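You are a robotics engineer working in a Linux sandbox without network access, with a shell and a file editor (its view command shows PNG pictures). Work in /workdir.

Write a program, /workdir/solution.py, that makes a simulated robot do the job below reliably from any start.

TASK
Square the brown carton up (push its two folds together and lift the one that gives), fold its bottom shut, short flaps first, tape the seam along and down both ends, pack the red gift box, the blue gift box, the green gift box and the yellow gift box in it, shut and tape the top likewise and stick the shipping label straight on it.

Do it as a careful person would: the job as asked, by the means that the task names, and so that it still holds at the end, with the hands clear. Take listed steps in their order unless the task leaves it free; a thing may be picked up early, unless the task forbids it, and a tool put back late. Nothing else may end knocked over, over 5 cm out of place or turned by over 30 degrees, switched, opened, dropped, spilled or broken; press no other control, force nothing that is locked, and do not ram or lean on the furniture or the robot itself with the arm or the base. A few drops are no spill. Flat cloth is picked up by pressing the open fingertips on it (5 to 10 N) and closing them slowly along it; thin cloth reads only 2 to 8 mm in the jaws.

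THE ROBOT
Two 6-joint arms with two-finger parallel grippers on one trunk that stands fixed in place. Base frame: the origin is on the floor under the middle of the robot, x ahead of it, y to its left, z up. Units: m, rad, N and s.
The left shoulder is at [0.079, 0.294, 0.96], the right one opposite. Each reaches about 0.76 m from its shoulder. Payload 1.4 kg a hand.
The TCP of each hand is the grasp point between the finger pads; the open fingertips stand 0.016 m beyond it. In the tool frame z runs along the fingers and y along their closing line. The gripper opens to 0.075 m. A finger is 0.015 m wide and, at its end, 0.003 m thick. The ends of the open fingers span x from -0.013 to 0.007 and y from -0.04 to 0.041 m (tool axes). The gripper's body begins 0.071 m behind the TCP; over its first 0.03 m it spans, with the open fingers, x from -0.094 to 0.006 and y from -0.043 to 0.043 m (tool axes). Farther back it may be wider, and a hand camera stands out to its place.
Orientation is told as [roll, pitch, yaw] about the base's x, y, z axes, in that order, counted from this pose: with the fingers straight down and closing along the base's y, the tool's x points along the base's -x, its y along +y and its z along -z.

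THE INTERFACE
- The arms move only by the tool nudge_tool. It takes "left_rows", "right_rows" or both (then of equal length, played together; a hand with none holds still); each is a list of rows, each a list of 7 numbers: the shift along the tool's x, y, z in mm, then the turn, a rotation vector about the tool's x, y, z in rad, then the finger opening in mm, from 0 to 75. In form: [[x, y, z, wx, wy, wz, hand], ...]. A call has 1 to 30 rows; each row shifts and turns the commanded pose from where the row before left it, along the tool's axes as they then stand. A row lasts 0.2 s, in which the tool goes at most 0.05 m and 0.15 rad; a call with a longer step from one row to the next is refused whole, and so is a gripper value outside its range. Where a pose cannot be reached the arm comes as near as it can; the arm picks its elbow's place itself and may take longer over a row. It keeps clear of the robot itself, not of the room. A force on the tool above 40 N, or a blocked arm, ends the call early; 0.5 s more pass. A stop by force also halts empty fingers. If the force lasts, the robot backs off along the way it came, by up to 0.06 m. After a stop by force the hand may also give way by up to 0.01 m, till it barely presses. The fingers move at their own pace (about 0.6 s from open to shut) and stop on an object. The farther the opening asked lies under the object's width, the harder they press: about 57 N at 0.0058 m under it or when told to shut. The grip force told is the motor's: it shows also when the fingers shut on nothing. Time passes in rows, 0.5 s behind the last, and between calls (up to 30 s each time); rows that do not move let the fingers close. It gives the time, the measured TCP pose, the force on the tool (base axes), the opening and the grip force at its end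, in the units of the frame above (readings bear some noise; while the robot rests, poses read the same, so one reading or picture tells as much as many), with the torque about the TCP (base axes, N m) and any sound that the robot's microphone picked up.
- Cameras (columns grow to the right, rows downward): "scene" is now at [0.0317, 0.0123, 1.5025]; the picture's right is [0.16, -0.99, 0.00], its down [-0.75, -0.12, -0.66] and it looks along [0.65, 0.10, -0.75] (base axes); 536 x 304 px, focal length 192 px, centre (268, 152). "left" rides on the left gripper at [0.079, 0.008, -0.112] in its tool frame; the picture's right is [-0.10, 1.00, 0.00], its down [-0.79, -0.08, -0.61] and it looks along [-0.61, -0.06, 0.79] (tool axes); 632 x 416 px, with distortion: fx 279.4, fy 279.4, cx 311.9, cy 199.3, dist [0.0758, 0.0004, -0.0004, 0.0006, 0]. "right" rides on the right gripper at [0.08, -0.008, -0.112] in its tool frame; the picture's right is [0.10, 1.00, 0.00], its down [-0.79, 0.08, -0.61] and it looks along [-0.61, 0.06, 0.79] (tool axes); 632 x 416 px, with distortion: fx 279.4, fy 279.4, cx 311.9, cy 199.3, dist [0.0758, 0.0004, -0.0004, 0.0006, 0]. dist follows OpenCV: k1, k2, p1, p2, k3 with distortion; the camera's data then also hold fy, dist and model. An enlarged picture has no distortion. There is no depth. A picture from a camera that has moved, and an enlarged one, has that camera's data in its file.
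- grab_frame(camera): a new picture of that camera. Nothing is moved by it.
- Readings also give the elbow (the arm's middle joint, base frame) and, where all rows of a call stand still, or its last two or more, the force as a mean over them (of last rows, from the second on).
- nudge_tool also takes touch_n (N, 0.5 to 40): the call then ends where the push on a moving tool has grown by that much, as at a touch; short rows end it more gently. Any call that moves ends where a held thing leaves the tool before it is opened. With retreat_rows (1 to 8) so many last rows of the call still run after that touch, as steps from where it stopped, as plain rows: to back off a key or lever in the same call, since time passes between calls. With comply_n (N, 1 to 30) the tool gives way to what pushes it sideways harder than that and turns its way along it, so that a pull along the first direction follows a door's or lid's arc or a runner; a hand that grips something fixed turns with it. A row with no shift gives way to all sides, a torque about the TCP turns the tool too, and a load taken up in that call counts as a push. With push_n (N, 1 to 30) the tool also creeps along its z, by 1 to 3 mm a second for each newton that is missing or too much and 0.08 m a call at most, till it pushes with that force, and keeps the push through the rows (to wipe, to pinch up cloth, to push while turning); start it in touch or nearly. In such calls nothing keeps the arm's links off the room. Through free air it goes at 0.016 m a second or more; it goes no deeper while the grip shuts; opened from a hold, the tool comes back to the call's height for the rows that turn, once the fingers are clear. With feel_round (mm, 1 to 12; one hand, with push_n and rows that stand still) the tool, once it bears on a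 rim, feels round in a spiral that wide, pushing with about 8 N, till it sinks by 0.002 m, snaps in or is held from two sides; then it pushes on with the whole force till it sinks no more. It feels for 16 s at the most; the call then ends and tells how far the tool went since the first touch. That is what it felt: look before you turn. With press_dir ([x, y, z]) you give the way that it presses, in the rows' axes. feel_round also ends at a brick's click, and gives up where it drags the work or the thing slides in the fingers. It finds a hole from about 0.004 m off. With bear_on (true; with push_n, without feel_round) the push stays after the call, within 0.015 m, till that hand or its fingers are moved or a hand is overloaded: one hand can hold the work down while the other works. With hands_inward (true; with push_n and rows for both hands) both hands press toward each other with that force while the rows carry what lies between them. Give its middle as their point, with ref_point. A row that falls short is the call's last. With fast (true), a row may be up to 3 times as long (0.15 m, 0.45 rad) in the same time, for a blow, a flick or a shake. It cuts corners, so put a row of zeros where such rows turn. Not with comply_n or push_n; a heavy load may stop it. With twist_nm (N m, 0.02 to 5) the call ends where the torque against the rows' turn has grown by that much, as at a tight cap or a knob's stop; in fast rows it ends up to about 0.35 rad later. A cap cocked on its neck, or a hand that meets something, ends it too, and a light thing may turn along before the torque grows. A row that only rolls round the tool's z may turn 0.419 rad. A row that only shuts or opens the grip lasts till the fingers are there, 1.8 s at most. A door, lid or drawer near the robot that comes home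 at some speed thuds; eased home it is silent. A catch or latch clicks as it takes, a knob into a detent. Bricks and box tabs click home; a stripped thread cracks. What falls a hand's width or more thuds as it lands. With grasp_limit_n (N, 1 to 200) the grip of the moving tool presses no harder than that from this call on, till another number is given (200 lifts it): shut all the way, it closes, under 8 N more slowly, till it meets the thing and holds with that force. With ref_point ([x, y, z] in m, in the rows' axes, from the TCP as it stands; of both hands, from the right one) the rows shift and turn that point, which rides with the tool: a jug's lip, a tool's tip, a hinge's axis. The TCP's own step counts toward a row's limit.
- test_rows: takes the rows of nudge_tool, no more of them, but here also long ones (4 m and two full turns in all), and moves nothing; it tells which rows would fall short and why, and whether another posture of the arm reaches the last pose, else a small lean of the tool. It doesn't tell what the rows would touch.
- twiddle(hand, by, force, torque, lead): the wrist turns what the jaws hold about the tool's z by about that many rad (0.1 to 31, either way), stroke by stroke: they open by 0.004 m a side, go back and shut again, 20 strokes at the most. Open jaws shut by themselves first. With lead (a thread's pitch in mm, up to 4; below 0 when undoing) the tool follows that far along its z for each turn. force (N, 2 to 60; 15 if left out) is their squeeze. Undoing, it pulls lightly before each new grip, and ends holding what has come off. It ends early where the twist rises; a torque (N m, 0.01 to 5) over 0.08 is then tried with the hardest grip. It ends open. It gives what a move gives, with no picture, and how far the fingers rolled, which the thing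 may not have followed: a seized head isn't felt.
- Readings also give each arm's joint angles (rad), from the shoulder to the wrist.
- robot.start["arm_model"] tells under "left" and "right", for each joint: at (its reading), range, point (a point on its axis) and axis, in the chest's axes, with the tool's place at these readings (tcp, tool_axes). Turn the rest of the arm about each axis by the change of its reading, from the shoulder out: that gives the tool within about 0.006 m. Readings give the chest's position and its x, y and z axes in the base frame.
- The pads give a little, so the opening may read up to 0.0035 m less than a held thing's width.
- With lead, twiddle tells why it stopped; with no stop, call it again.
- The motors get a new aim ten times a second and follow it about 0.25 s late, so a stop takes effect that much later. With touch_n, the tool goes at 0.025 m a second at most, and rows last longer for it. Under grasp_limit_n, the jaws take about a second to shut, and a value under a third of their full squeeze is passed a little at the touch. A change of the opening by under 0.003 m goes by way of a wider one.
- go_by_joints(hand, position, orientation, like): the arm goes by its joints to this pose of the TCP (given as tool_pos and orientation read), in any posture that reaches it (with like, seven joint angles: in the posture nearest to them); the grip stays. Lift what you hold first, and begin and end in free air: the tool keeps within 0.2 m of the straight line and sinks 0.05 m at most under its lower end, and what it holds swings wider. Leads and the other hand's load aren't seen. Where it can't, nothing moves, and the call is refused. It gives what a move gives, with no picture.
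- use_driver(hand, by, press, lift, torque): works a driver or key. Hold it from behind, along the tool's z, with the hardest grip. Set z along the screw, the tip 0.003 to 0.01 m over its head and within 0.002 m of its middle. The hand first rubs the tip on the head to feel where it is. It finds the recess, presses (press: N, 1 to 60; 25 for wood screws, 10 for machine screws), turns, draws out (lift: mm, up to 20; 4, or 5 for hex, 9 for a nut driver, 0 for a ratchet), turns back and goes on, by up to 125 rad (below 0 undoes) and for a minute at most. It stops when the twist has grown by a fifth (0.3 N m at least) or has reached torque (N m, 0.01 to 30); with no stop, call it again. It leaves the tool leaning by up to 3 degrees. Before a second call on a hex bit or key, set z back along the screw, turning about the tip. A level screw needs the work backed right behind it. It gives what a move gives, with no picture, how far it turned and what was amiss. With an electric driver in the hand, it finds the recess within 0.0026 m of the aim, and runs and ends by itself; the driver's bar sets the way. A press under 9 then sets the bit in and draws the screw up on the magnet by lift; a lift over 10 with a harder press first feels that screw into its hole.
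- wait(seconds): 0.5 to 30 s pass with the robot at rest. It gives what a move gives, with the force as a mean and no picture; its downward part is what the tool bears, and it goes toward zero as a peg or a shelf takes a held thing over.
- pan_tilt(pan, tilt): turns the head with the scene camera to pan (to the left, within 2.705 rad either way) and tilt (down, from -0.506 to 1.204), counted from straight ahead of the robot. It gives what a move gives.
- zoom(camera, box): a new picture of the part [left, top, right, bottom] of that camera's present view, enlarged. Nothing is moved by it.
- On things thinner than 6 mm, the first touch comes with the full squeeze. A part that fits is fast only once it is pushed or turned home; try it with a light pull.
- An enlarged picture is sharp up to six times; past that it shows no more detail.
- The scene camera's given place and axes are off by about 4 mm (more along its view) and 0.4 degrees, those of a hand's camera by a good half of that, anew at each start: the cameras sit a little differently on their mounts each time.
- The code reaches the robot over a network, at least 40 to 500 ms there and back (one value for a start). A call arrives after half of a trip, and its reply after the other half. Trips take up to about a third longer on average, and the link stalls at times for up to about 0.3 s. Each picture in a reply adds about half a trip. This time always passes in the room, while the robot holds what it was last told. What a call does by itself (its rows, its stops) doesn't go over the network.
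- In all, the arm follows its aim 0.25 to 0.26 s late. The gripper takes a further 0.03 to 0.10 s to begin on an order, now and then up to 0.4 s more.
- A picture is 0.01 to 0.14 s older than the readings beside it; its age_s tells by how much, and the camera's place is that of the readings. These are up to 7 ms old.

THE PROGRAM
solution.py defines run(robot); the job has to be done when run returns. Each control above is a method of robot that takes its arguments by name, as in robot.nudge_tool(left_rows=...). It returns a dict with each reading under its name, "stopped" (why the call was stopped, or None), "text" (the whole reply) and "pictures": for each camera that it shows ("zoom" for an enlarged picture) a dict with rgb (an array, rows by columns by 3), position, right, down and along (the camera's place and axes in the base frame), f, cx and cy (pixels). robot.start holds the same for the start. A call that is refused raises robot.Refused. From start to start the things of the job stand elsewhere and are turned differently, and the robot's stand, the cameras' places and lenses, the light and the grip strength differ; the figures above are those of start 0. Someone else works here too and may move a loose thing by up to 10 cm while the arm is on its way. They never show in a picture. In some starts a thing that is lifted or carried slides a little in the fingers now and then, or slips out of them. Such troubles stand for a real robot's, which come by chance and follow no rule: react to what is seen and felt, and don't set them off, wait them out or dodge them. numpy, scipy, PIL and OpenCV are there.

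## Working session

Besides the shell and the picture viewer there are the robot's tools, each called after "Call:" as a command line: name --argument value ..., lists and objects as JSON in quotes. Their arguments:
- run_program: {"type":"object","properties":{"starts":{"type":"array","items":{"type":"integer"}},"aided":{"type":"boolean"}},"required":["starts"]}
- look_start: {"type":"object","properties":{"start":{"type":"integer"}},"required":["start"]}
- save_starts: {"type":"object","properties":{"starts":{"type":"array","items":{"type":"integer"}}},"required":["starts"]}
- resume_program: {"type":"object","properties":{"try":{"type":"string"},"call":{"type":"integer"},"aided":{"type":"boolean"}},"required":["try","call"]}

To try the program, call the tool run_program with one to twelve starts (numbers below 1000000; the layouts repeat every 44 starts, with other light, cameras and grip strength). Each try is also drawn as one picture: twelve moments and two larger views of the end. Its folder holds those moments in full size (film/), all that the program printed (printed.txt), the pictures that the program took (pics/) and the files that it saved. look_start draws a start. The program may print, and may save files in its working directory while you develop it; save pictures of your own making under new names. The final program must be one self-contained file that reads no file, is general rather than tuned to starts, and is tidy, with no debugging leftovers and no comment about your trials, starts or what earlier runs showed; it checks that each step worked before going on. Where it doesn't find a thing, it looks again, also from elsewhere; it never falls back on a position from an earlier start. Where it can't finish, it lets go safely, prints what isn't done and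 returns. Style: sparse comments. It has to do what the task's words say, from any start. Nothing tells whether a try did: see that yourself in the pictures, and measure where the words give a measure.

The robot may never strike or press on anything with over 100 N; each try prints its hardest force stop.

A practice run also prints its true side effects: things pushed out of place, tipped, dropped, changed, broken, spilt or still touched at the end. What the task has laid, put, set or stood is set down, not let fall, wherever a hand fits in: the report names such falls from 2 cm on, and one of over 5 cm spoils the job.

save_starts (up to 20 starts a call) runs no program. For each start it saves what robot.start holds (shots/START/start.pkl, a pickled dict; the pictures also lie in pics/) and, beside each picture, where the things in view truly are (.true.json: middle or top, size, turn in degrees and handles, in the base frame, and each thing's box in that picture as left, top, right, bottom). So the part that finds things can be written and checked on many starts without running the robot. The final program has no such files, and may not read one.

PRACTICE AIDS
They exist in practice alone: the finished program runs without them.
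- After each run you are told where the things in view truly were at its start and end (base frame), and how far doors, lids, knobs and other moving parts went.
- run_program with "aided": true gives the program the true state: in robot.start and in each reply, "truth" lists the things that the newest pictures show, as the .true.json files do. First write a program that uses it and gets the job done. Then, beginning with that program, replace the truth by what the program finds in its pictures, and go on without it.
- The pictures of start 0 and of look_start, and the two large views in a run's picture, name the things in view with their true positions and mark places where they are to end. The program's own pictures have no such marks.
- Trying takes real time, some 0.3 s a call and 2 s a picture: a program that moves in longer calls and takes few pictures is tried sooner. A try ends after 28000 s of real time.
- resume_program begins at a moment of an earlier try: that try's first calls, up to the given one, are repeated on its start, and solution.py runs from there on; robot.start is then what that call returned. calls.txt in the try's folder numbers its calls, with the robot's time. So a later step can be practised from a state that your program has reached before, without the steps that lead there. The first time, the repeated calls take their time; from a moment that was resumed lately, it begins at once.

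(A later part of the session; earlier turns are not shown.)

```bash
cd /workdir && grep -E "^(##|@@)|snap" runs/049_start11/notes.txt | cut -c1-220 | head -80; wc -l src/*.py dev/debug.py; cat dev/x8.py
```

```text
## out
@@ (-126 1 -19) p76 []
@@ (-127 2 -25) p77 []
@@ (-132 1 -26) p77 []
 #202 steps:1647 r(530 28 880) e(-8 -4 -23) F(7 1 -4) w22 B(408 -2 861) y17 t180 w91 b[90 90 86 90] snap
@@ (-130 1 -44) p78 ['heard: snap']
## down
@@ (-128 2 -22) p76 ['heard: rip']
@@ (-129 2 -22) p76 []
@@ (-123 2 -42) p78 []
 #211 steps:1647 r(522 25 879) e(-2 -2 -2) F(7 -0 -4) w22 B(405 -4 861) y17 t180 w92 b[90 90 86 90] snap
@@ (-125 2 -44) p77 ['heard: snap']
## pitch
@@ (-127 2 -10) p77 []
@@ (-128 6 -8) p72 []
@@ (-128 7 -11) p68 []
@@ (-128 4 -12) p66 []
## up
 #221 fly_roller:1394 (-129 2 -44) p77 d(0 0) T(-132 6 -58) B(405 -4 861) y17 t180 w92 b[90 90 85 90] snap
@@ (-127 3 -23) p73 []
@@ (-129 3 -8) p73 []
@@ (-127 3 0) p73 []
@@ (-128 3 9) p73 []
@@ (-129 3 17) p73 []
@@ (-127 3 24) p73 []
@@ (-126 2 33) p73 []
@@ (-118 4 40) p61 []
@@ (-96 5 41) p62 []
@@ (-76 3 42) p61 []
@@ (-52 4 41) p63 []
@@ (-66 14 57) p51 []
 #238 steps:1647 r(461 0 998) e(6 -7 -8) F(-2 0 -6) w22 B(405 -4 861) y17 t180 w92 b[90 90 84 90] snap
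@@ (-64 11 81) p51 ['heard: snap']
  210 src/p1_geometry.py
  201 src/p2_motion.py
  202 src/p3_vision.py
  186 src/p4_eyes.py
  101 src/p5_job.py
  168 src/p6_gifts.py
  231 src/p7_fold.py
  149 src/p8_tape.py
   47 src/p8z_label.py
   10 src/p9_job.py
  133 dev/debug.py
 1638 total
def exp(self):
    self.felt = vec(0, 0, 0.008); self.take_gun()
    self.swing(right=[self.gun_aloft(), self.gun_at(-0.15, 0.04, 55)], speed=0.15, exact=True); self.see_gun()
    def attach(tag):
        note('## '+tag); self.fly_roller((-0.14, -0.046, 76))
        self.run_roller(-90, 5.5, [(-END, w, 76) for w in (-0.044, -0.034, -0.022, -0.011)]); self.heard=''
    def steps(*S):
        for s in S:
            self.move(right=self.gun_at(*s),speed=.03,rest=1); spot(self)
            if 'snap' in self.heard: return
    def spot(self):
        t=SPY.last.get('truth',[]); g,s=true_gun(t),true_seam(t)
        if g is not None and s is not None: G=inv(s)@g; note('@@',fm(apply(G,ROLLER)),f"p{deg(np.arctan2(-G[2, 0], -G[0, 0])):.0f}",[l for l in SPY.last['text'].split('\n') if l.startswith('heard')])
    self.fly_roller((-0.15, 0.02, 62), (-0.14, -0.046, 76)); self.bear_down(13,-2.5)
    attach('out'); self.right.goal=self.right.at; steps(*[(u,-.014,76) for u in np.arange(-.129,-.165,-.005)])
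    attach('down'); self.right.goal=self.right.at; steps(*[(-.133,w,76) for w in np.arange(-.014,-.06,-.007)])
    attach('pitch'); self.right.goal=self.right.at; steps(*[(-.133,0,p) for p in (76,72,68,64)])
    attach('up'); self.right.goal=self.right.at; steps(*[(-.133,w,72) for w in np.arange(-.005,.05,.008)],*[(u,.05,60) for u in np.arange(-.12,-.05,.02)],*[(-.06,w,50) for w in (.07,.09,.11,.13)])
    self.eyes.zoom(self.box[:3,3],.15)
Job.tape_seam=exp
UPTO=8
def after(job): pass
```

```bash
cd /workdir && cat src/p1_geometry.py src/p2_motion.py
```

```text
"""Erects a carton, tapes its bottom, packs four gift boxes, tapes its top and labels it."""
import itertools

import cv2
import numpy as np
from scipy.ndimage import map_coordinates, median_filter
from scipy.optimize import least_squares
from scipy.spatial.transform import Rotation

TABLE, TABLE_WIDTH = 0.74, 1.3
X, Y, Z = np.eye(3)
DOWN = np.diag([-1.0, 1.0, -1.0])
SIDE = {"left": 1.0, "right": -1.0}
rad, deg, norm = np.radians, np.degrees, np.linalg.norm


class Trouble(Exception):
    pass


# ---------------------------------------------------------------- geometry

def vec(*v):
    return np.array(v, float)


def unit(v):
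    return np.asarray(v, float) / norm(v)


def sin(degrees):
    return np.sin(rad(degrees))


def cos(degrees):
    return np.cos(rad(degrees))


def wrap(degrees, period=360):
    return (degrees + period / 2) % period - period / 2


def turn(vector):
    return cv2.Rodrigues(np.array(vector, float))[0]


def turn_of(R):
    return Rotation.from_matrix(R).as_rotvec()


def rot(axis, degrees):
    return turn(unit(axis) * rad(degrees))


def axes(z, x):
    z = unit(z)
    x = unit(x - z * (z @ x))
    return np.column_stack([x, np.cross(z, x), z])


def pose(p=(0, 0, 0), R=np.eye(3)):
    T = np.eye(4)
    T[:3, :3], T[:3, 3] = R, p
    return T


def small(x):
    return pose(x[:3], turn(x[3:6]))


def level(x, y, z, yaw):
    return pose([x, y, z], rot(Z, yaw))


def yaw_of(T):
    return deg(np.arctan2(T[1, 0], T[0, 0]))


def inv(T):
    return pose(-T[:3, :3].T @ T[:3, 3], T[:3, :3].T)


def apply(T, points):
    return np.asarray(points, float) @ T[:3, :3].T + T[:3, 3]


def shifted(T, d):
    return pose(T[:3, 3] + d, T[:3, :3])


def raised(T, height):
    return shifted(T, max(0.0, height - T[2, 3]) * Z)


def slid(T, x):
    """T moved on the table by x[0], x[1] and turned about its own origin by x[2] degrees."""
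    return pose(T[:3, 3] + [x[0], x[1], 0], rot(Z, x[2]) @ T[:3, :3])


def apart(A, B):
    return norm(A[:3, 3] - B[:3, 3]), deg(norm(turn_of(A[:3, :3].T @ B[:3, :3])))


def blend(A, B, s):
    return pose(A[:3, 3] + s * (B[:3, 3] - A[:3, 3]), A[:3, :3] @ turn(turn_of(A[:3, :3].T @ B[:3, :3]) * s))


def block(low, high):
    return np.array(list(itertools.product(*zip(low, high))), float)


def grid(xs, ys, z=0.0, count=15):
    return np.array([[x, y, z] for x in np.linspace(*xs, count) for y in np.linspace(*ys, count)])


def drum(x, y, radius, low, high):
    return np.array([[x + radius * cos(a), y + radius * sin(a), z] for a in range(0, 360, 15) for z in (low, high)])


def both(f):
    return {side: f(side) for side in SIDE}


# ---------------------------------------------------------------- kinematics

LIMITS = np.array([[-2.583, 3.019], [-1.535, 2.059], [0.45, 3.054], [-1.535, 1.535], [0.035, 3.106], [-2.059, 2.059]])
FINGERTIP = vec(-0.003, 0, 0.016)


def tip(p, R):
    """The TCP pose that puts the fingertips at p."""
    return pose(p, R) @ pose(-FINGERTIP)


def resting(p, R, jaw=0):
    """The TCP pose with the fingertips over p and their lowest corner at its height."""
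    return shifted(tip(p, R), abs(R[2, :2]) @ [0.01, 0.003 + jaw / 2000] * Z)


def joints_for(side, T):
    s = SIDE[side]
    wrist = apply(T, [-0.044, 0, -0.1663]) - [0.06, 0.3 * s, 0.96]
    yaw = np.arctan2(wrist[1], wrist[0])
    M = turn(-yaw * Z) @ T[:3, :3] @ DOWN
    pitch, roll, spin = np.arctan2(M[0, 2], M[2, 2]), -np.arcsin(np.clip(M[1, 2], -1, 1)), np.arctan2(M[1, 0], M[1, 1])
    r = np.hypot(wrist[0], wrist[1]) - 0.02 + 0.074 * np.sin(pitch)
    h = wrist[2] + 0.074 * np.cos(pitch)
    d, a, b = np.hypot(r, h), 0.264, 0.2522
    bend = np.arccos(np.clip((d * d - a * a - b * b) / (2 * a * b), -1, 1))
    shoulder = np.arctan2(r, h) - np.arctan2(b * np.sin(bend), a + b * np.cos(bend))
    elbow = bend + 0.2402
    return vec(-s * yaw, shoulder, elbow, pitch + np.pi - shoulder - elbow, np.pi / 2 + s * roll, s * spin)


def links(side, q):
    """Frames of the upper arm, the forearm, the wrist and the TCP."""
    s = SIDE[side]
    upper = pose([0.06, 0.3 * s, 0.96], turn(-s * q[0] * Z)) @ pose([0.02, 0, 0], turn(q[1] * Y))
    fore = upper @ pose([0, 0, 0.264], turn((q[2] - np.pi / 2) * Y))
    wrist = fore @ pose([0.245, 0, 0.06], turn((q[3] - np.pi / 2) * Y))
    hand = wrist @ pose([0, 0, -0.074], turn(s * (q[4] - np.pi / 2) * X) @ turn(s * q[5] * Z) @ DOWN)
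    return upper, fore, wrist, hand @ pose([0.044, 0, 0.1663])


def fk(side, q):
    return links(side, q)[-1]


def jacobian(side, q):
    T = fk(side, q)
    changes = [(fk(side, q + d) - T) / 1e-5 for d in np.eye(6) * 1e-5]
    return np.array([np.r_[D[:3, 3], (D[:3, :3] @ T[:3, :3].T)[[2, 0, 1], [1, 2, 0]]] for D in changes]).T


def balls(T, *runs):
    """Rows of (x, y, z, radius) along straight runs, each given by its two ends and a count."""
    rows = np.concatenate([np.linspace(a, b, n) for a, b, n in runs]) / 1000
    return np.column_stack([apply(T, rows[:, :3]), rows[:, 3]])


def hand_balls(side, T, jaw):
    runs = [((-44, 0, -110, 34), (-44, 0, -200, 36), 4), ((-5, 0, -150, 9), (70, 8 * SIDE[side], -125, 9), 6),
            ((88, 8 * SIDE[side], -122, 16),) * 2 + (1,), ((-12, 0, -86, 20), (-76, 0, -86, 20), 3)]
    for s in (-1, 1):
        y = s * jaw / 2
        runs += [((2, y + 2 * s, 11, 5), (-6, y + 13 * s, -62, 14), 6), ((-9, y + 2 * s, 11, 5), (-62, y + 9 * s, -62, 12), 7),
                 ((-12, 27 * s, -86, 20), (-76, 27 * s, -86, 20), 3)]
    return balls(T, *runs)


def arm_balls(side, T, jaw):
    upper, fore, wrist, _ = links(side, joints_for(side, T))
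    return np.concatenate([hand_balls(side, T, jaw), balls(wrist, ((0, 0, 0, 42), (44, 0, -74, 46), 3)),
                           balls(fore, ((10, 0, 50, 46), (245, 0, 60, 36), 8)), balls(upper, ((0, 0, 0, 48), (0, 0, 264, 48), 7))])


def gap(a, b):
    return np.min(norm(a[:, None, :3] - b[:, :3], axis=-1) - a[:, 3:] - b[:, 3])


def room(spheres, blocks):
    """The least distance from spheres or points to blocks."""
    least = 1.0
    for corners in blocks:
        edges = corners[[4, 2, 1]] - corners[0]
        size = norm(edges, axis=1)
        d = abs((spheres[:, :3] - corners.mean(0)) @ (edges.T / size)) - size / 2
        least = min(least, np.min(norm(np.maximum(d, 0), axis=1) + np.minimum(d.max(1), 0) - spheres[:, 3:].sum(1)))
    return least


# ---------------------------------------------------------------- motion

STIFFNESS = vec(80, 80, 80, 10, 10, 10)
FRICTION = vec(6.5, 7, 7, 24, 19, 15) / 1000
PLAY = 0.002
TRUNK = [block((-0.2, -0.41, 0), (0.15, 0.41, 0.89)), block((-0.1, -0.06, 0), (0.07, 0.06, 0.96))]
RIGHT_SHOULDER = block((0, -0.36, 0.89), (0.12, -0.24, 1))


class Arm:
    """Turns wanted poses and pushes into commands for soft joints with friction, play and false zeros."""

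    def __init__(self, side, reading):
        self.side = side
        self.base, self.offset = np.eye(4), np.zeros(6)
        self.q, self.slack = np.zeros(6), np.zeros(6)
        self.jaw = 75.0
        self.bear()
        self.take(reading)
        self.rebase()

    def bear(self, weight=0.0, weight_at=FINGERTIP, push_at=FINGERTIP):
        self.weight, self.weight_at, self.push_at = weight, weight_at, push_at

    def take(self, reading):
        R = Rotation.from_euler("xyz", reading[self.side + "_orientation"]).as_matrix() @ DOWN
        self.told = pose(reading[self.side + "_tool_pos"], R)
        q = joints_for(self.side, self.told)
        self.q, self.slack = q, np.clip(self.slack + self.q - q, -PLAY, PLAY)
        self.force = np.array(reading[self.side + "_wrist_force"])
        self.width = reading[self.side + "_width"] * 1000

    @property
    def at(self):
        return self.base @ fk(self.side, self.q + self.slack + self.offset)

    @property
    def end(self):
        return apply(self.at, self.push_at)

    @property
    def miss(self):
        return self.end - apply(self.goal, self.push_at)

    def joints(self, T):
        return joints_for(self.side, inv(self.base) @ T) - self.offset

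    def margin(self, *poses):
        q = np.array([self.joints(T) for T in poses])
        camera_off_trunk = room(np.array([apply(T, [0.09, 0, -0.122]) for T in poses]), TRUNK) - 0.033
        return min(np.min(q - LIMITS[:, 0]), np.min(LIMITS[:, 1] - q), 6 * camera_off_trunk)

    def eased(self, T, spare=0.1):
        """The pose itself, or the least pitched one with the same fingertip place that the arm can take."""
        across = turn(-SIDE[self.side] * self.joints(T)[0] * Z) @ Y
        for angle in sorted(range(-70, 41, 2), key=abs):
            other = tip(apply(T, FINGERTIP), rot(across, angle) @ T[:3, :3])
            if self.margin(other) > spare:
                return other
        return T

    def rebase(self, slack=True):
        self.command, self.goal = self.told if slack else self.aim(self.q, self.push), self.at
        if slack:
            self.lead, self.push = np.zeros(6), np.zeros(3)

    def give(self, q, push):
        R = fk(self.side, q)[:3, :3]
        lift = self.weight * Z
        wrench = np.r_[push + lift, np.cross(R @ self.push_at, push) + np.cross(R @ self.weight_at, lift)]
        return jacobian(self.side, q).T @ wrench / STIFFNESS if wrench.any() else np.zeros(6)

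    def aim(self, q, push):
        """The command for these joint angles. The friction of shoulder and elbow grows with what they bear."""
        upper, *frames = links(self.side, q)
        reach = np.array([(T - upper)[:3, 3] for T in frames]) @ np.cross(upper[:3, 1], Z)
        give = self.give(q, push)
        borne = vec(0, reach @ [0.15, 0.19, 0.07] - give[1], 0.07 - give[2], 0, 0, 0)
        return fk(self.side, np.clip(q + give + self.lead * (FRICTION + 0.19 * abs(borne)), LIMITS[:, 0] + 0.01, LIMITS[:, 1] - 0.01))

    def row(self, T, push, relax=False):
        q = self.joints(T)
        step = q - self.joints(self.goal)
        self.lead = np.zeros(6) if relax else np.clip(self.lead + np.clip(step / 0.003, -0.7, 0.7), -1, 1)
        d = inv(self.command) @ self.aim(q, push)
        d = blend(np.eye(4), d, 1 / max(1.0, norm(d[:3, 3]) / 0.049, norm(turn_of(d[:3, :3])) / 0.148))
        self.command, self.goal, self.push = self.command @ d, T, push
        return [*(d[:3, 3] * 1000).tolist(), *turn_of(d[:3, :3]).tolist(), self.jaw]


def as_paths(left, right):
    return {s: [p] if isinstance(p, np.ndarray) else list(p) for s, p in zip(SIDE, (left, right)) if p is not None}


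class Body:
    def __init__(self, robot):
        self.robot = robot
        self.arms = both(lambda s: Arm(s, robot.start))
        self.left, self.right = self.arms.values()
        self.heard, self.wall = "", 0.48

    def send(self, rows, **options):
        count = len(next(iter(rows.values())))
        size = int(np.ceil(count / np.ceil(count / 30)))
        for k in range(0, count, size):
            reply = self.robot.nudge_tool(**{s + "_rows": r[k:k + size] for s, r in rows.items()}, **options)
            self.heard += " ".join(line for line in reply["text"].split("\n") if line.startswith("heard"))
            for arm in self.arms.values():
                arm.take(reply)
            if reply["stopped"] or "out of reach" in reply["text"]:
                slack = "is now the measured" in reply["text"]
                for s in SIDE if slack else rows:
                    self.arms[s].rebase(slack)
                return False
        return True

    def move(self, left=None, right=None, speed=0.1, spin=30, jaw=None, push=None, rest=0, exact=False, **options):
        """Runs one or both hands through their poses, each pushing (N, base axes) as given for them."""
        paths = as_paths(left, right)
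        steps = {s: [self.arms[s].goal] for s in paths}
        pushes = {s: [self.arms[s].push] for s in paths}
        for k in range(max(map(len, paths.values()))):
            legs = {s: (steps[s][-1], p[min(k, len(p) - 1)]) for s, p in paths.items()}
            wanted = {s: np.atleast_2d((push or {}).get(s, np.zeros(3)))[:k + 1][-1] for s in paths}
            seconds = max(max(*np.divide(apart(*legs[s]), (speed, spin)), norm(wanted[s] - pushes[s][-1]) / 18) for s in paths)
            n = max(1, int(np.ceil(seconds / 0.2 - 1e-6)))
            for s in paths:
                steps[s] += [blend(*legs[s], (i + 1) / n) for i in range(n)]
                pushes[s] += list(np.linspace(pushes[s][-1], wanted[s], n + 1)[1:])
        for s in paths:
            if self.arms[s].margin(*steps[s]) < min(0, self.arms[s].margin(steps[s][0])) - 0.05:
                raise Trouble(f"the {s} hand cannot reach its work")
        rows = {}
        for s in paths:
            arm = self.arms[s]
            if jaw is not None:
                arm.jaw = float(jaw[s] if isinstance(jaw, dict) else jaw)
            rows[s] = [arm.row(T, f) for T, f in zip(steps[s][1:], pushes[s][1:])]
            rows[s] += [arm.row(arm.goal, arm.push) for _ in range(rest + 2 * exact)]
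            if exact:
                rows[s].append(arm.row(arm.goal, arm.push, relax=True))
        return self.send(rows, **options)

    def rub(self, press, left=None, right=None, drag=0.6, tolerance=0.004, **options):
        """Moves hands that press down on something, making up at each pose for what friction has held them back."""
        paths = as_paths(left, right)
        count = len(next(iter(paths.values())))
        lead = {s: (self.arms[s].at - p[0])[2, 3] * Z for s, p in paths.items()}
        pull = {}
        for k in range(count + 2):
            goals = {s: p[min(k, count - 1)] for s, p in paths.items()}
            for s in paths if k < count else ():
                way = (goals[s] - self.arms[s].at)[:3, 3] * [1, 1, 0]
                pull[s] = drag * way / max(norm(way), 0.008)
            if not self.move(**{s: shifted(goals[s], lead[s]) for s in paths}, push={s: press * (pull[s] - Z) for s in paths}, **options):
                return
            misses = {s: self.arms[s].end - apply(goals[s], self.arms[s].push_at) for s in paths}
            lead = {s: np.r_[np.clip(lead[s][:2] - 0.8 * misses[s][:2], -0.04, 0.04), max(misses[s][2], 0)] for s in paths}
            if k >= count - 1 and max(norm(miss[:2]) for miss in misses.values()) < tolerance:
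                return

    def swing(self, left=None, right=None, speed=0.2, **options):
        """Free travel: the TCP goes straight from pose to pose while the wrist joints turn evenly."""
        paths = as_paths(left, right)
        steps = {s: [self.arms[s].goal] for s in paths}
        for k in range(max(map(len, paths.values()))):
            legs = {s: (steps[s][-1], p[min(k, len(p) - 1)]) for s, p in paths.items()}
            ends = {s: [joints_for(s, T) for T in legs[s]] for s in paths}
            n = 1 + int(max(max(norm(ends[s][1] - ends[s][0]) / 0.13, apart(*legs[s])[0] / speed / 0.18) for s in paths))
            for s, t in itertools.product(paths, np.linspace(0, 1, n + 1)[1:]):
                by_joints = fk(s, ends[s][0] + t * (ends[s][1] - ends[s][0]))
                straight = pose(blend(*legs[s], t)[:3, 3], by_joints[:3, :3])
                spare = min(0.06, self.arms[s].margin(*legs[s]))
                steps[s].append(legs[s][1] if t == 1 else self.arms[s].eased(self.off_wall(s, straight), spare))
        return self.move(**{s: p[1:] for s, p in steps.items()}, speed=speed, spin=41, **options)

    def off_wall(self, side, T):
        return shifted(T, min(0, self.wall - 0.012 - max(hand_balls(side, T, 75) @ [0, 1, 0, 1])) * Y)

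    def hop(self, height, left=None, right=None, **options):
        """Free travel by way of a height."""
        ways = {s: [self.arms[s].eased(raised(T, height)) for T in (self.arms[s].goal, p[0])] + p for s, p in as_paths(left, right).items()}
        return self.swing(**ways, **options)

    def settle(self, *sides, tolerance=0.002):
        for _ in range(2):
            rows = {}
            for s in sides:
                arm = self.arms[s]
                if norm(arm.miss) > tolerance:
                    arm.lead = np.clip((arm.joints(arm.goal) - arm.q) / 0.003, -1, 1)
                    rows[s] = [arm.row(arm.goal, arm.push, relax=k == 3) for k in range(4)]
            if rows:
                self.send(rows)

    def grip(self, side, jaw, **options):
        self.arms[side].jaw = float(jaw)
        self.send({side: [[0.0] * 6 + [float(jaw)]] * 3}, **options)
        return self.arms[side].width
```

```bash
cd /workdir && cat src/p3_vision.py src/p4_eyes.py
```

```text
# ---------------------------------------------------------------- vision

TINTS = {"card": (29, 14, 0.2), "tape": (31, 11, 0.55), "red": (-4, 16, 0.3), "yellow": (53, 11, 0.3),
         "green": (138, 40, 0.22), "blue": (221, 20, 0.33)}


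def white_of(rgb):
    pixels = rgb[::4, ::4].reshape(-1, 3).astype(float)
    pixels = pixels[(pixels.min(1) > 0.68 * pixels.max(1)) & (pixels.max(1) < 250) & (pixels.mean(1) > 60)]
    return np.median(pixels / pixels.mean(1, keepdims=True), 0) if len(pixels) > 50 else np.ones(3)


def sample(image, px):
    return map_coordinates(image, [px[..., 1] - 0.5, px[..., 0] - 0.5], order=1, mode="nearest", output=float)


def fill(image, px, value=1):
    hull = cv2.convexHull(np.clip(px, -3000, 3000).astype(np.float32))
    cv2.fillConvexPoly(image, np.round((hull - 0.5) * 8).astype(np.int32), value, shift=3)


def patches(mask):
    found = cv2.findContours(mask, cv2.RETR_EXTERNAL, cv2.CHAIN_APPROX_NONE)[0]
    return [contour for contour in sorted(found, key=cv2.contourArea, reverse=True) if len(contour) > 11]


class View:
    """A picture without distortion or colour cast, with its camera and the pixels that the arms hide."""

    def __init__(self, picture, white):
        R = Rotation.from_matrix(np.column_stack([picture[k] for k in ("right", "down", "along")])).as_matrix()
        self.T = pose(picture["position"], R)
        self.focal, self.centre = vec(picture["f"], picture.get("fy", picture["f"])), vec(picture["cx"], picture["cy"])
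        self.rgb = (picture["rgb"] / white).astype(np.float32)
        self.hidden = self.blank()
        if "dist" in picture:
            K = np.array([[self.focal[0], 0, self.centre[0]], [0, self.focal[1], self.centre[1]], [0, 0, 1]])
            grid = cv2.initUndistortRectifyMap(K, vec(*picture["dist"]), None, K, self.rgb.shape[1::-1], cv2.CV_32FC1)
            self.rgb = cv2.remap(self.rgb, *grid, cv2.INTER_LINEAR, borderMode=cv2.BORDER_REPLICATE)
            self.hidden = cv2.remap(self.hidden, *grid, cv2.INTER_NEAREST, borderValue=1)
        self.rgb = cv2.GaussianBlur(self.rgb, (0, 0), 0.6)

    def blank(self):
        return np.zeros(self.rgb.shape[:2], np.uint8)

    def project(self, points):
        p = apply(inv(self.T), points)
        return p[..., :2] / np.maximum(p[..., 2:], 0.01) * self.focal + self.centre

    def on_level(self, px, z):
        xy = (np.asarray(px, float) - self.centre) / self.focal
        ray = np.concatenate([xy, np.ones_like(xy[..., :1])], -1) @ self.T[:3, :3].T
        return self.T[:3, 3] + ray * (z - self.T[2, 3]) / np.minimum(ray[..., 2:], -0.01)

    def shows(self, px):
        return (px > 8).all(-1) & (px < vec(*self.rgb.shape[1::-1]) - 8).all(-1) & (sample(self.hidden, px) == 0)

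    def hide(self, spheres):
        for p, radius, px in zip(apply(inv(self.T), spheres[:, :3]), spheres[:, 3], self.project(spheres[:, :3])):
            if p[2] > 0.04:
                cv2.circle(self.hidden, (int(px[0]), int(px[1])), int(self.focal[0] * (radius + 0.004) / p[2]), 1, -1)

    def tint(self, name):
        *manner, colour = name.split()
        hue, saturation, value = cv2.split(cv2.cvtColor(self.rgb, cv2.COLOR_RGB2HSV))
        if colour == "paper":
            mask = (saturation < 0.2) & (value > np.percentile(value, (50, 99.7)).mean())
        else:
            middle, spread, least = TINTS[colour]
            saturation *= 1 + 0.8 * ("faint" in manner)
            mask = (abs(wrap(hue - middle)) < spread) & (saturation > least) & (saturation * value > (22 if colour == "blue" else 12))
        if "lit" in manner and mask.any():
            mask &= value > 0.62 * np.median(value[mask])
        mask = mask.astype(np.uint8)
        if "whole" in manner:
            for contour in patches(cv2.dilate(mask, None, iterations=3)):
                cv2.fillConvexPoly(mask, cv2.convexHull(contour), 1)
            mask = cv2.erode(mask, None, iterations=3)
        return mask

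    def blobs(self, name, z, least=1):
        """The patches of a colour, largest first, each as its outline on the level z."""
        mask = cv2.morphologyEx(self.tint(name), cv2.MORPH_OPEN, cv2.getStructuringElement(cv2.MORPH_ELLIPSE, (least, least)))
        return [self.on_level(contour[:, 0] + 0.5, z) for contour in patches(mask)]

    def cover(self, parts):
        image = self.blank()
        for part in parts:
            fill(image, self.project(part))
        return image

    def outline(self, parts):
        """Visible points on the outline of convex parts, as weights of their corners, with outward normals."""
        corners = np.concatenate(parts)
        px, weights, normals, first = self.project(corners), [], [], 0
        for part in parts:
            ring = first + cv2.convexHull(px[first:first + len(part)].astype(np.float32), returnPoints=False)[:, 0]
            first += len(part)
            for i, j in zip(ring, np.roll(ring, -1)):
                n = min(int(norm(px[j] - px[i]) / 6 + 0.4), 60)
                for t in (np.arange(n) + 0.5) / max(n, 1):
                    weights.append(np.bincount([i, j], [1 - t, t], len(corners)))
                    normals.append(unit(px[j] - px[i])[::-1] * [1, -1])
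        weights, normals = np.reshape(weights, (-1, len(corners))), np.reshape(normals, (-1, 2))
        at = self.project(weights @ corners)
        cover = self.cover(parts)
        keep = self.shows(at) & (sample(cover, at + 2 * normals) + sample(cover, at + 6 * normals) < 0.5)
        return weights[keep], normals[keep], at[keep]

    def match(self, parts, mask, reach):
        """Pairs outline points with the nearest place where the colour ends."""
        weights, normals, at = self.outline(parts)
        steps = np.arange(-reach - 3, reach + 3.1, 0.25)
        lines = at[:, None] + normals[:, None] * steps[:, None]
        inside = sample(mask, lines)
        colour = np.stack([sample(self.rgb[..., k], lines) for k in range(3)], -1)
        change = norm(colour[:, 9:-15] - colour[:, 15:-9], axis=-1) * (inside[:, :-24] - inside[:, 24:] > 0.5)
        change *= self.shows(lines[:, 24:]) * (1 - 0.3 * (steps[12:-12] / (reach + 6)) ** 2)
        found = change.max(1) > 6
        return weights[found], normals[found], (at + normals * steps[12 + change.argmax(1), None])[found], len(at)


def fit(targets, shape, spread, reaches=(14, 7, 3)):
    """Fits x so that, for each (view, colour) of targets, the convex parts in shape(x) end where that colour does.

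    Gives x and the share of the outlines that agrees."""
    x, masks = np.zeros(len(spread)), [view.tint(name) for view, name in targets]

    def misses(x):
        return np.concatenate([np.sum((view.project(w @ np.concatenate(parts)) - to) * n, 1)
                               for (view, _), parts, (w, n, to, _) in zip(targets, shape(x), pairs)])

    def cost(x):
        off = misses(x) / scale
        return np.r_[np.sign(off) * np.sqrt(np.log1p(off * off)) * 0.4, x / spread]

    for reach in reaches:
        scale = reach / 3
        pairs = [view.match(parts, mask, reach) for (view, _), parts, mask in zip(targets, shape(x), masks)]
        x = least_squares(cost, x, x_scale=spread, max_nfev=12).x
    return x, np.sum(abs(misses(x)) < 2) / max(sum(p[3] for p in pairs), 20)


def fit_on_table(view, model, T, reaches=(14, 7, 3)):
    """Slides and turns a model, given as convex parts by colour, from the pose T onto its picture."""
    x, share = fit([(view, name) for name in model], lambda x: placed(model, slid(T, x)), vec(0.03, 0.03, 15), reaches)
    return slid(T, x), share


def placed(model, T):
    return [[apply(T, part) for part in parts] for parts in model.values()]


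def rectangle(points, z):
    """Pose (x along the longer side) and size of the least rectangle round level points."""
    (x, y), (a, b), yaw = cv2.minAreaRect(points[:, :2].astype(np.float32))
    return level(x, y, z, wrap(yaw + 90 * (a < b), 180)), vec(max(a, b), min(a, b))


# ---------------------------------------------------------------- shapes

BOARD, FLAP = 0.0035, 0.0755
HALF = vec(0.11, 0.075)
HINGE = (0.042, 0.0455)
GIFT = vec(0.08, 0.056, 0.032)
GIFT_BLOCK = block(-GIFT / 2, GIFT / 2)
COLOURS = ("red", "blue", "green", "yellow")
LABEL = block((-0.057, -0.038, 0), (0.057, 0.038, 0))
LABEL_HEIGHT = TABLE + 0.075
FEEDER = block((-0.057, -0.06, -0.075), (0.085, 0.06, 0))
GUN_HEIGHT = TABLE + 0.029
ROLL, ROLLER = vec(0.037, 0.0085, 0.024), vec(0.1415, -0.0505, 0)
HANDLE = block((-0.151, -0.0285, -0.0135), (-0.023, -0.0075, 0.0135))
GUN = {"red": [HANDLE], "card": [drum(*ROLL[:2], 0.054, -ROLL[2], ROLL[2])]}
TAPE_RUN = np.array([[x, y, z] for x, y in ((0.085, 0.005), (0.133, -0.059), (0.15, -0.045)) for z in (-ROLL[2], ROLL[2])])
GUN_BLOCKS = np.array([HANDLE, block((-0.03, -0.046, -0.029), (0.091, 0.063, 0.029)), block((0.09, -0.063, -0.029), (0.155, -0.02, 0.029))])
FLAT_BLOCK = block((-0.122, -0.185, 0), (0.122, 0.185, 0.03))
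OPEN, SHUT = vec(0, 0, 0, 0), vec(90, 90, 90, 90)


def carton_parts(upper=OPEN, lower=OPEN, corner=90):
    """Four walls, four upper and four lower flaps, each in the order +x, +y, -x, -y. The seam runs along x."""
    slant = HALF[1] * vec(cos(corner), sin(corner), 0)
    walls, flaps = [], {1: [], -1: []}
    for k, (middle, along) in enumerate(((HALF[0] * X, slant), (slant, -X), (-HALF[0] * X, -slant), (-slant, X))):
        frame, half, hinge = pose(middle, axes(Z, along)) @ pose(-BOARD / 2 * Y), HALF[1 - k % 2], HINGE[k % 2]
        walls.append(apply(frame, block((-half, -BOARD / 2, -hinge), (half, BOARD / 2, hinge))))
        for end, angles in ((1, upper), (-1, lower)):
            flap = block((0.003 - half, -BOARD / 2, 0), (half - 0.003, BOARD / 2, end * FLAP))
            flaps[end].append(apply(frame @ pose(end * hinge * Z, rot(X, -end * angles[k])), flap))
    return np.array(walls + flaps[1] + flaps[-1])


def sheet(half, y0, z0, y1, z1):
    return np.array([[x, y, z] for x in (-half, half) for y, z in ((y0, z0), (y1, z1))]) / 1000


# The upper faces of the flat carton, from the table under its middle; its slots lie toward +y.
FLAT = np.array([sheet(121.5, -182, 12.3, 32, 12.3), sheet(45.5, -185, 12.3, 35, 12.3), sheet(118, 32, 12.3, 182, 7),
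                 sheet(42, 35, 12.3, 185, 7), sheet(121.5, 32, 3.5, 182, 3.5)])


# ---------------------------------------------------------------- finding things

def best(fits, least):
    T, share = max(fits, key=lambda found: found[1], default=(None, 0))
    return T if share >= least else None


def near_robot(p):
    return 0.1 < p[0] < 0.9 and abs(p[1]) < 0.75


def flat_in(view):
    fits = []
    for blob in view.blobs("card", TABLE + 0.008, 15)[:4]:
        T, size = rectangle(blob, TABLE)
        if size[0] > 0.3 and 0.17 < size[1] < 0.4:
            T = slid(T, (0, 0, 90))
            fits.append(fit_on_table(view, {"lit card": FLAT}, T))
    T = best(fits, 0.3)
    if T is None:
        return None

    def slots(T):
        lines = [[(x, y, 0.012) for x in (-0.11, -0.09, -0.07, 0.07, 0.09, 0.11)] for y in np.linspace(0.02, 0.05, 31)]
        light = sample(view.rgb[..., 0], view.project(apply(T, lines))).mean(1)
        return light.min() / np.median(light)

    return best([fit_on_table(view, {"lit card": FLAT}, min(T, slid(T, (0, 0, 180)), key=slots))], 0.45)


def carton_in(view, T, upper, lower):
    """The squared carton near the pose T: its pose, its corner angle and the angles of its upper flaps."""
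    def tried(T):
        shape = lambda x: [apply(slid(T, x), carton_parts(upper + x[4:], lower, 90 + x[3]))]
        x, share = fit([(view, "card")], shape, vec(0.03, 0.03, 15, 8, 6, 6, 6, 6), (30, 16, 8, 4))
        return (slid(T, x), 90 + x[3], upper + x[4:]), share

    fits = [tried(T)]
    if fits[0][1] < 0.75:
        for blob in view.blobs("card", T[2, 3], 15)[:1]:
            model = view.on_level(patches(view.cover(apply(T, carton_parts(upper, lower))))[0][:, 0], T[2, 3])
            fits += [tried(slid(T, (*(blob.mean(0) - model.mean(0))[:2], a))) for a in (0, -20, 20)]
    return best(fits, 0.55)


def gift_in(view, colour, floor=TABLE, where=lambda T: True):
    fits = []
    for name in ("whole " + colour, "whole faint " + colour):
        for blob in view.blobs(name, floor + GIFT[2] / 2)[:5]:
            T, size = rectangle(blob, floor + GIFT[2] / 2)
            if 0.05 < size[0] < 0.15 and 0.03 < size[1] < 0.12 and near_robot(T[:3, 3]) and where(T):
                reach = np.clip(0.014 * view.focal[0] / apart(T, view.T)[0], 4, 24)
                fits += [fit_on_table(view, {name: [GIFT_BLOCK]}, slid(T, (0, 0, a)), (reach, reach, reach / 2, 3)) for a in (0, 45, 90, 135)]
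    return best(fits, 0.55)


def gun_in(view):
    fits, red = [], [rectangle(blob, GUN_HEIGHT) for blob in view.blobs("red", GUN_HEIGHT + ROLL[2])[:8]]
    for (hub, size), (handle, length) in itertools.permutations(red, 2):
        d = (hub - handle)[:3, 3]
        if 0.06 < size[1] <= size[0] < 0.09 and length[0] > 0.09 and 0.1 < norm(d) < 0.18:
            T = level(*hub[:3, 3], deg(np.arctan2(d[1], d[0])) - 8) @ pose(-ROLL * [1, 1, 0])
            fits.append(fit_on_table(view, GUN, T))
    return best(fits, 0.35)


def held_gun_in(view, T, grasp):
    model = {"red": GUN["red"], "card": GUN["card"], "tape": GUN["card"] + [drum(*ROLLER[:2], 0.0125, -ROLL[2], ROLL[2]), TAPE_RUN]}
    moved = lambda x: T @ pose(grasp) @ small(x) @ pose(-grasp)
    x, share = fit([(view, name) for name in model], lambda x: placed(model, moved(x)), vec(0.002, 0.001, 0.003, 0.01, 0.04, 0.007), (16, 12, 7, 3))
    return best([(moved(x), share)], 0.2)


def label_in(view):
    def barcode(T):
        return sample(view.rgb[..., 1], view.project(apply(T, grid((-0.044, -0.028), (-0.022, 0.022))))).mean()

    fits = []
    for blob in view.blobs("paper", LABEL_HEIGHT)[:10]:
        T, size = rectangle(blob, LABEL_HEIGHT)
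        if norm(size - [0.114, 0.076]) < 0.03:
            fits.append(fit_on_table(view, {"whole paper": [LABEL]}, min(T, slid(T, (0, 0, 180)), key=barcode), (7, 3)))
    return best(fits, 0.6)


def leaflet_in(view, known):
    """The leaflet as a list of at most one block. Its drawings are the only brown that belongs to no known thing."""
    drawings = [blob for blob in view.blobs("card", TABLE, 3) if 0.5 < blob[:, 0].min() < 1.2 and abs(blob[:, 1].mean()) < 0.5
                and room(blob.mean(0)[None], known) > 0.05]
    if len(drawings) < 2:
        return []
    x, y, _ = np.concatenate(drawings).T
    return [apply(pose([x.min() - 0.035, y.mean(), TABLE], rot(Y, 25)), block((0, -0.26, 0), (0.05, 0.26, 0.3)))]


def table_edges_in(view, things):
    """The x of the table's front edge and the y of its left one, from the long straight steps of light beyond the things on it."""
    def steps(xs, ys, axis):
        points = np.stack(np.broadcast_arrays(*np.meshgrid(xs, ys, indexing="ij"), TABLE), -1).swapaxes(0, axis)
        light = np.log(5 + sample(view.rgb.mean(2), view.project(points)))
        change = np.pad(np.median(light[4:] - light[:-4], axis=1), 2)
        return change - median_filter(change, 17)

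    xs, ys, depth = np.arange(things[:, 0].min() - 0.01, 0.15, -0.003), np.arange(0.42, 0.76, 0.003), np.linspace(0.38, 0.72, 80)
    ahead = abs(steps(xs, np.linspace(-0.55, 0.45, 150), 0))
    sides = steps(depth, ys - TABLE_WIDTH, 1) + 3 * abs(steps(depth, ys, 1))
    return xs[np.argmax(ahead >= min(0.6 * ahead.max(), 0.08))], max(ys[sides.argmax()], things[:, 1].max() + 0.08)


def camera_mount(side):
    s = SIDE[side]
    return pose([0.0795, 0.008 * s, -0.112], axes(vec(-0.61, -0.06 * s, 0.79), vec(-0.1 * s, 1, 0)))


def viewpoints(arm, middle, other_arm, count=9):
    """Postures, as unlike each other as may be, in which a hand's camera looks at a point of the table."""
    s, mount, pool = SIDE[arm.side], camera_mount(arm.side), []
    for yaw, lean, pitch, far in itertools.product((-30, 0, 45, 90, 120), (0, 20, 40), (0, 20, 40), (0.26, 0.32, 0.38, 0.44)):
        T = pose(middle, rot(X, -s * lean) @ rot(Y, -pitch) @ rot(Z, -s * yaw) @ DOWN) @ pose(-apply(mount, far * unit([0, -0.25, 1])))
        if arm.margin(T) > 0.12 and (T @ mount)[2, 3] > TABLE + 0.5 * far:
            spheres = arm_balls(arm.side, T, 75)
            x, y, z, r = spheres.T
            if min(z - r) > TABLE + 0.1 and max(x + r) < 0.6 and max(s * y + r) < 0.45 and min(x[:40]) > 0.13 and gap(spheres, other_arm) > 0.06:
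                pool.append((arm.joints(T) * [2, 2, 1.5, 1, 1, 0.7], T))
    chosen = pool[:1]
    while len(chosen) < min(count, len(pool)):
        chosen.append(max(pool, key=lambda a: min(norm(a[0] - b[0]) for b in chosen)))
    return [T for _, T in sorted(chosen, key=lambda a: -a[0][5])]


class Eyes:
    def __init__(self, robot, body):
        self.robot, self.body = robot, body
        self.white = {name: white_of(picture["rgb"]) for name, picture in robot.start["pictures"].items()}
        self.error = {name: np.eye(4) for name in self.white}
        self.scene = None

    def view(self, picture, camera):
        view = View(picture, self.white[camera])
        if camera in SIDE:
            arm = self.body.arms[camera]
            view.q, view.mount = arm.q + arm.slack, inv(arm.told) @ view.T
            view.T = arm.at @ view.mount
        view.T = view.T @ self.error[camera]
        for side, arm in self.body.arms.items():
            view.hide(arm_balls(side, arm.at, arm.width))
        return view

    def look(self, camera="scene"):
        return self.view(self.robot.grab_frame(camera=camera)["pictures"][camera], camera)

    def face(self, pan=0.0, tilt=1.0):
        self.robot.pan_tilt(pan=pan, tilt=tilt)
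        self.scene = self.look()

    def zoom(self, points, border=0.05):
        size = vec(*self.scene.rgb.shape[1::-1])
        px = self.scene.project(np.reshape(points, (-1, 1, 3)) + block((-border, -border, 0), (border, border, 0)))
        low, high = px.min((0, 1)), px.max((0, 1))
        half = size / 2 * np.clip(np.max((high - low) / size), 1 / 6, 1)
        middle = np.clip((low + high) / 2, half, size - half)
        reply = self.robot.zoom(camera="scene", box=[*(middle - half).tolist(), *(middle + half).tolist()])
        return self.view(reply["pictures"]["zoom"], "scene")

    def calibrate_head(self, view, flat):
        """The flat carton's known size tells how the head camera really sits. Gives the carton's pose."""
        spread = vec(0.004, 0.004, 0.008, 0.007, 0.007, 0.007, 0.03, 0.03, 5)
        shape = lambda x: [apply(view.T @ inv(view.T @ small(x)) @ slid(flat, x[6:]), FLAT)]
        x, _ = fit([(view, "lit card")], shape, spread, (5, 3))
        self.error["scene"] = self.error["scene"] @ small(x)
        return slid(flat, x[6:])

    def calibrate_arm(self, arm, views, flat):
        """Finds an arm's joint zeros, base and camera mount from its own pictures of the flat carton."""
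        shoulder = pose([0.06, 0.3 * SIDE[arm.side], 0.96])
        base = lambda x: shoulder @ small(x[6:]) @ inv(shoulder)
        camera = lambda view, x: base(x) @ fk(arm.side, view.q + x[:6]) @ view.mount @ small(x[12:])
        spread = np.repeat([0.015, 0.04, 0.008, 0.015, 0.0015, 0.003], 3)
        x, share = fit([(view, "lit card") for view in views],
                       lambda x: [apply(view.T @ inv(camera(view, x)) @ flat, FLAT) for view in views], spread, (40, 30, 16, 8, 4, 3))
        if share > 0.6:
            arm.offset, arm.base, self.error[arm.side] = x[:6], base(x), small(x[12:])
            arm.goal = arm.at
        return share > 0.6
```

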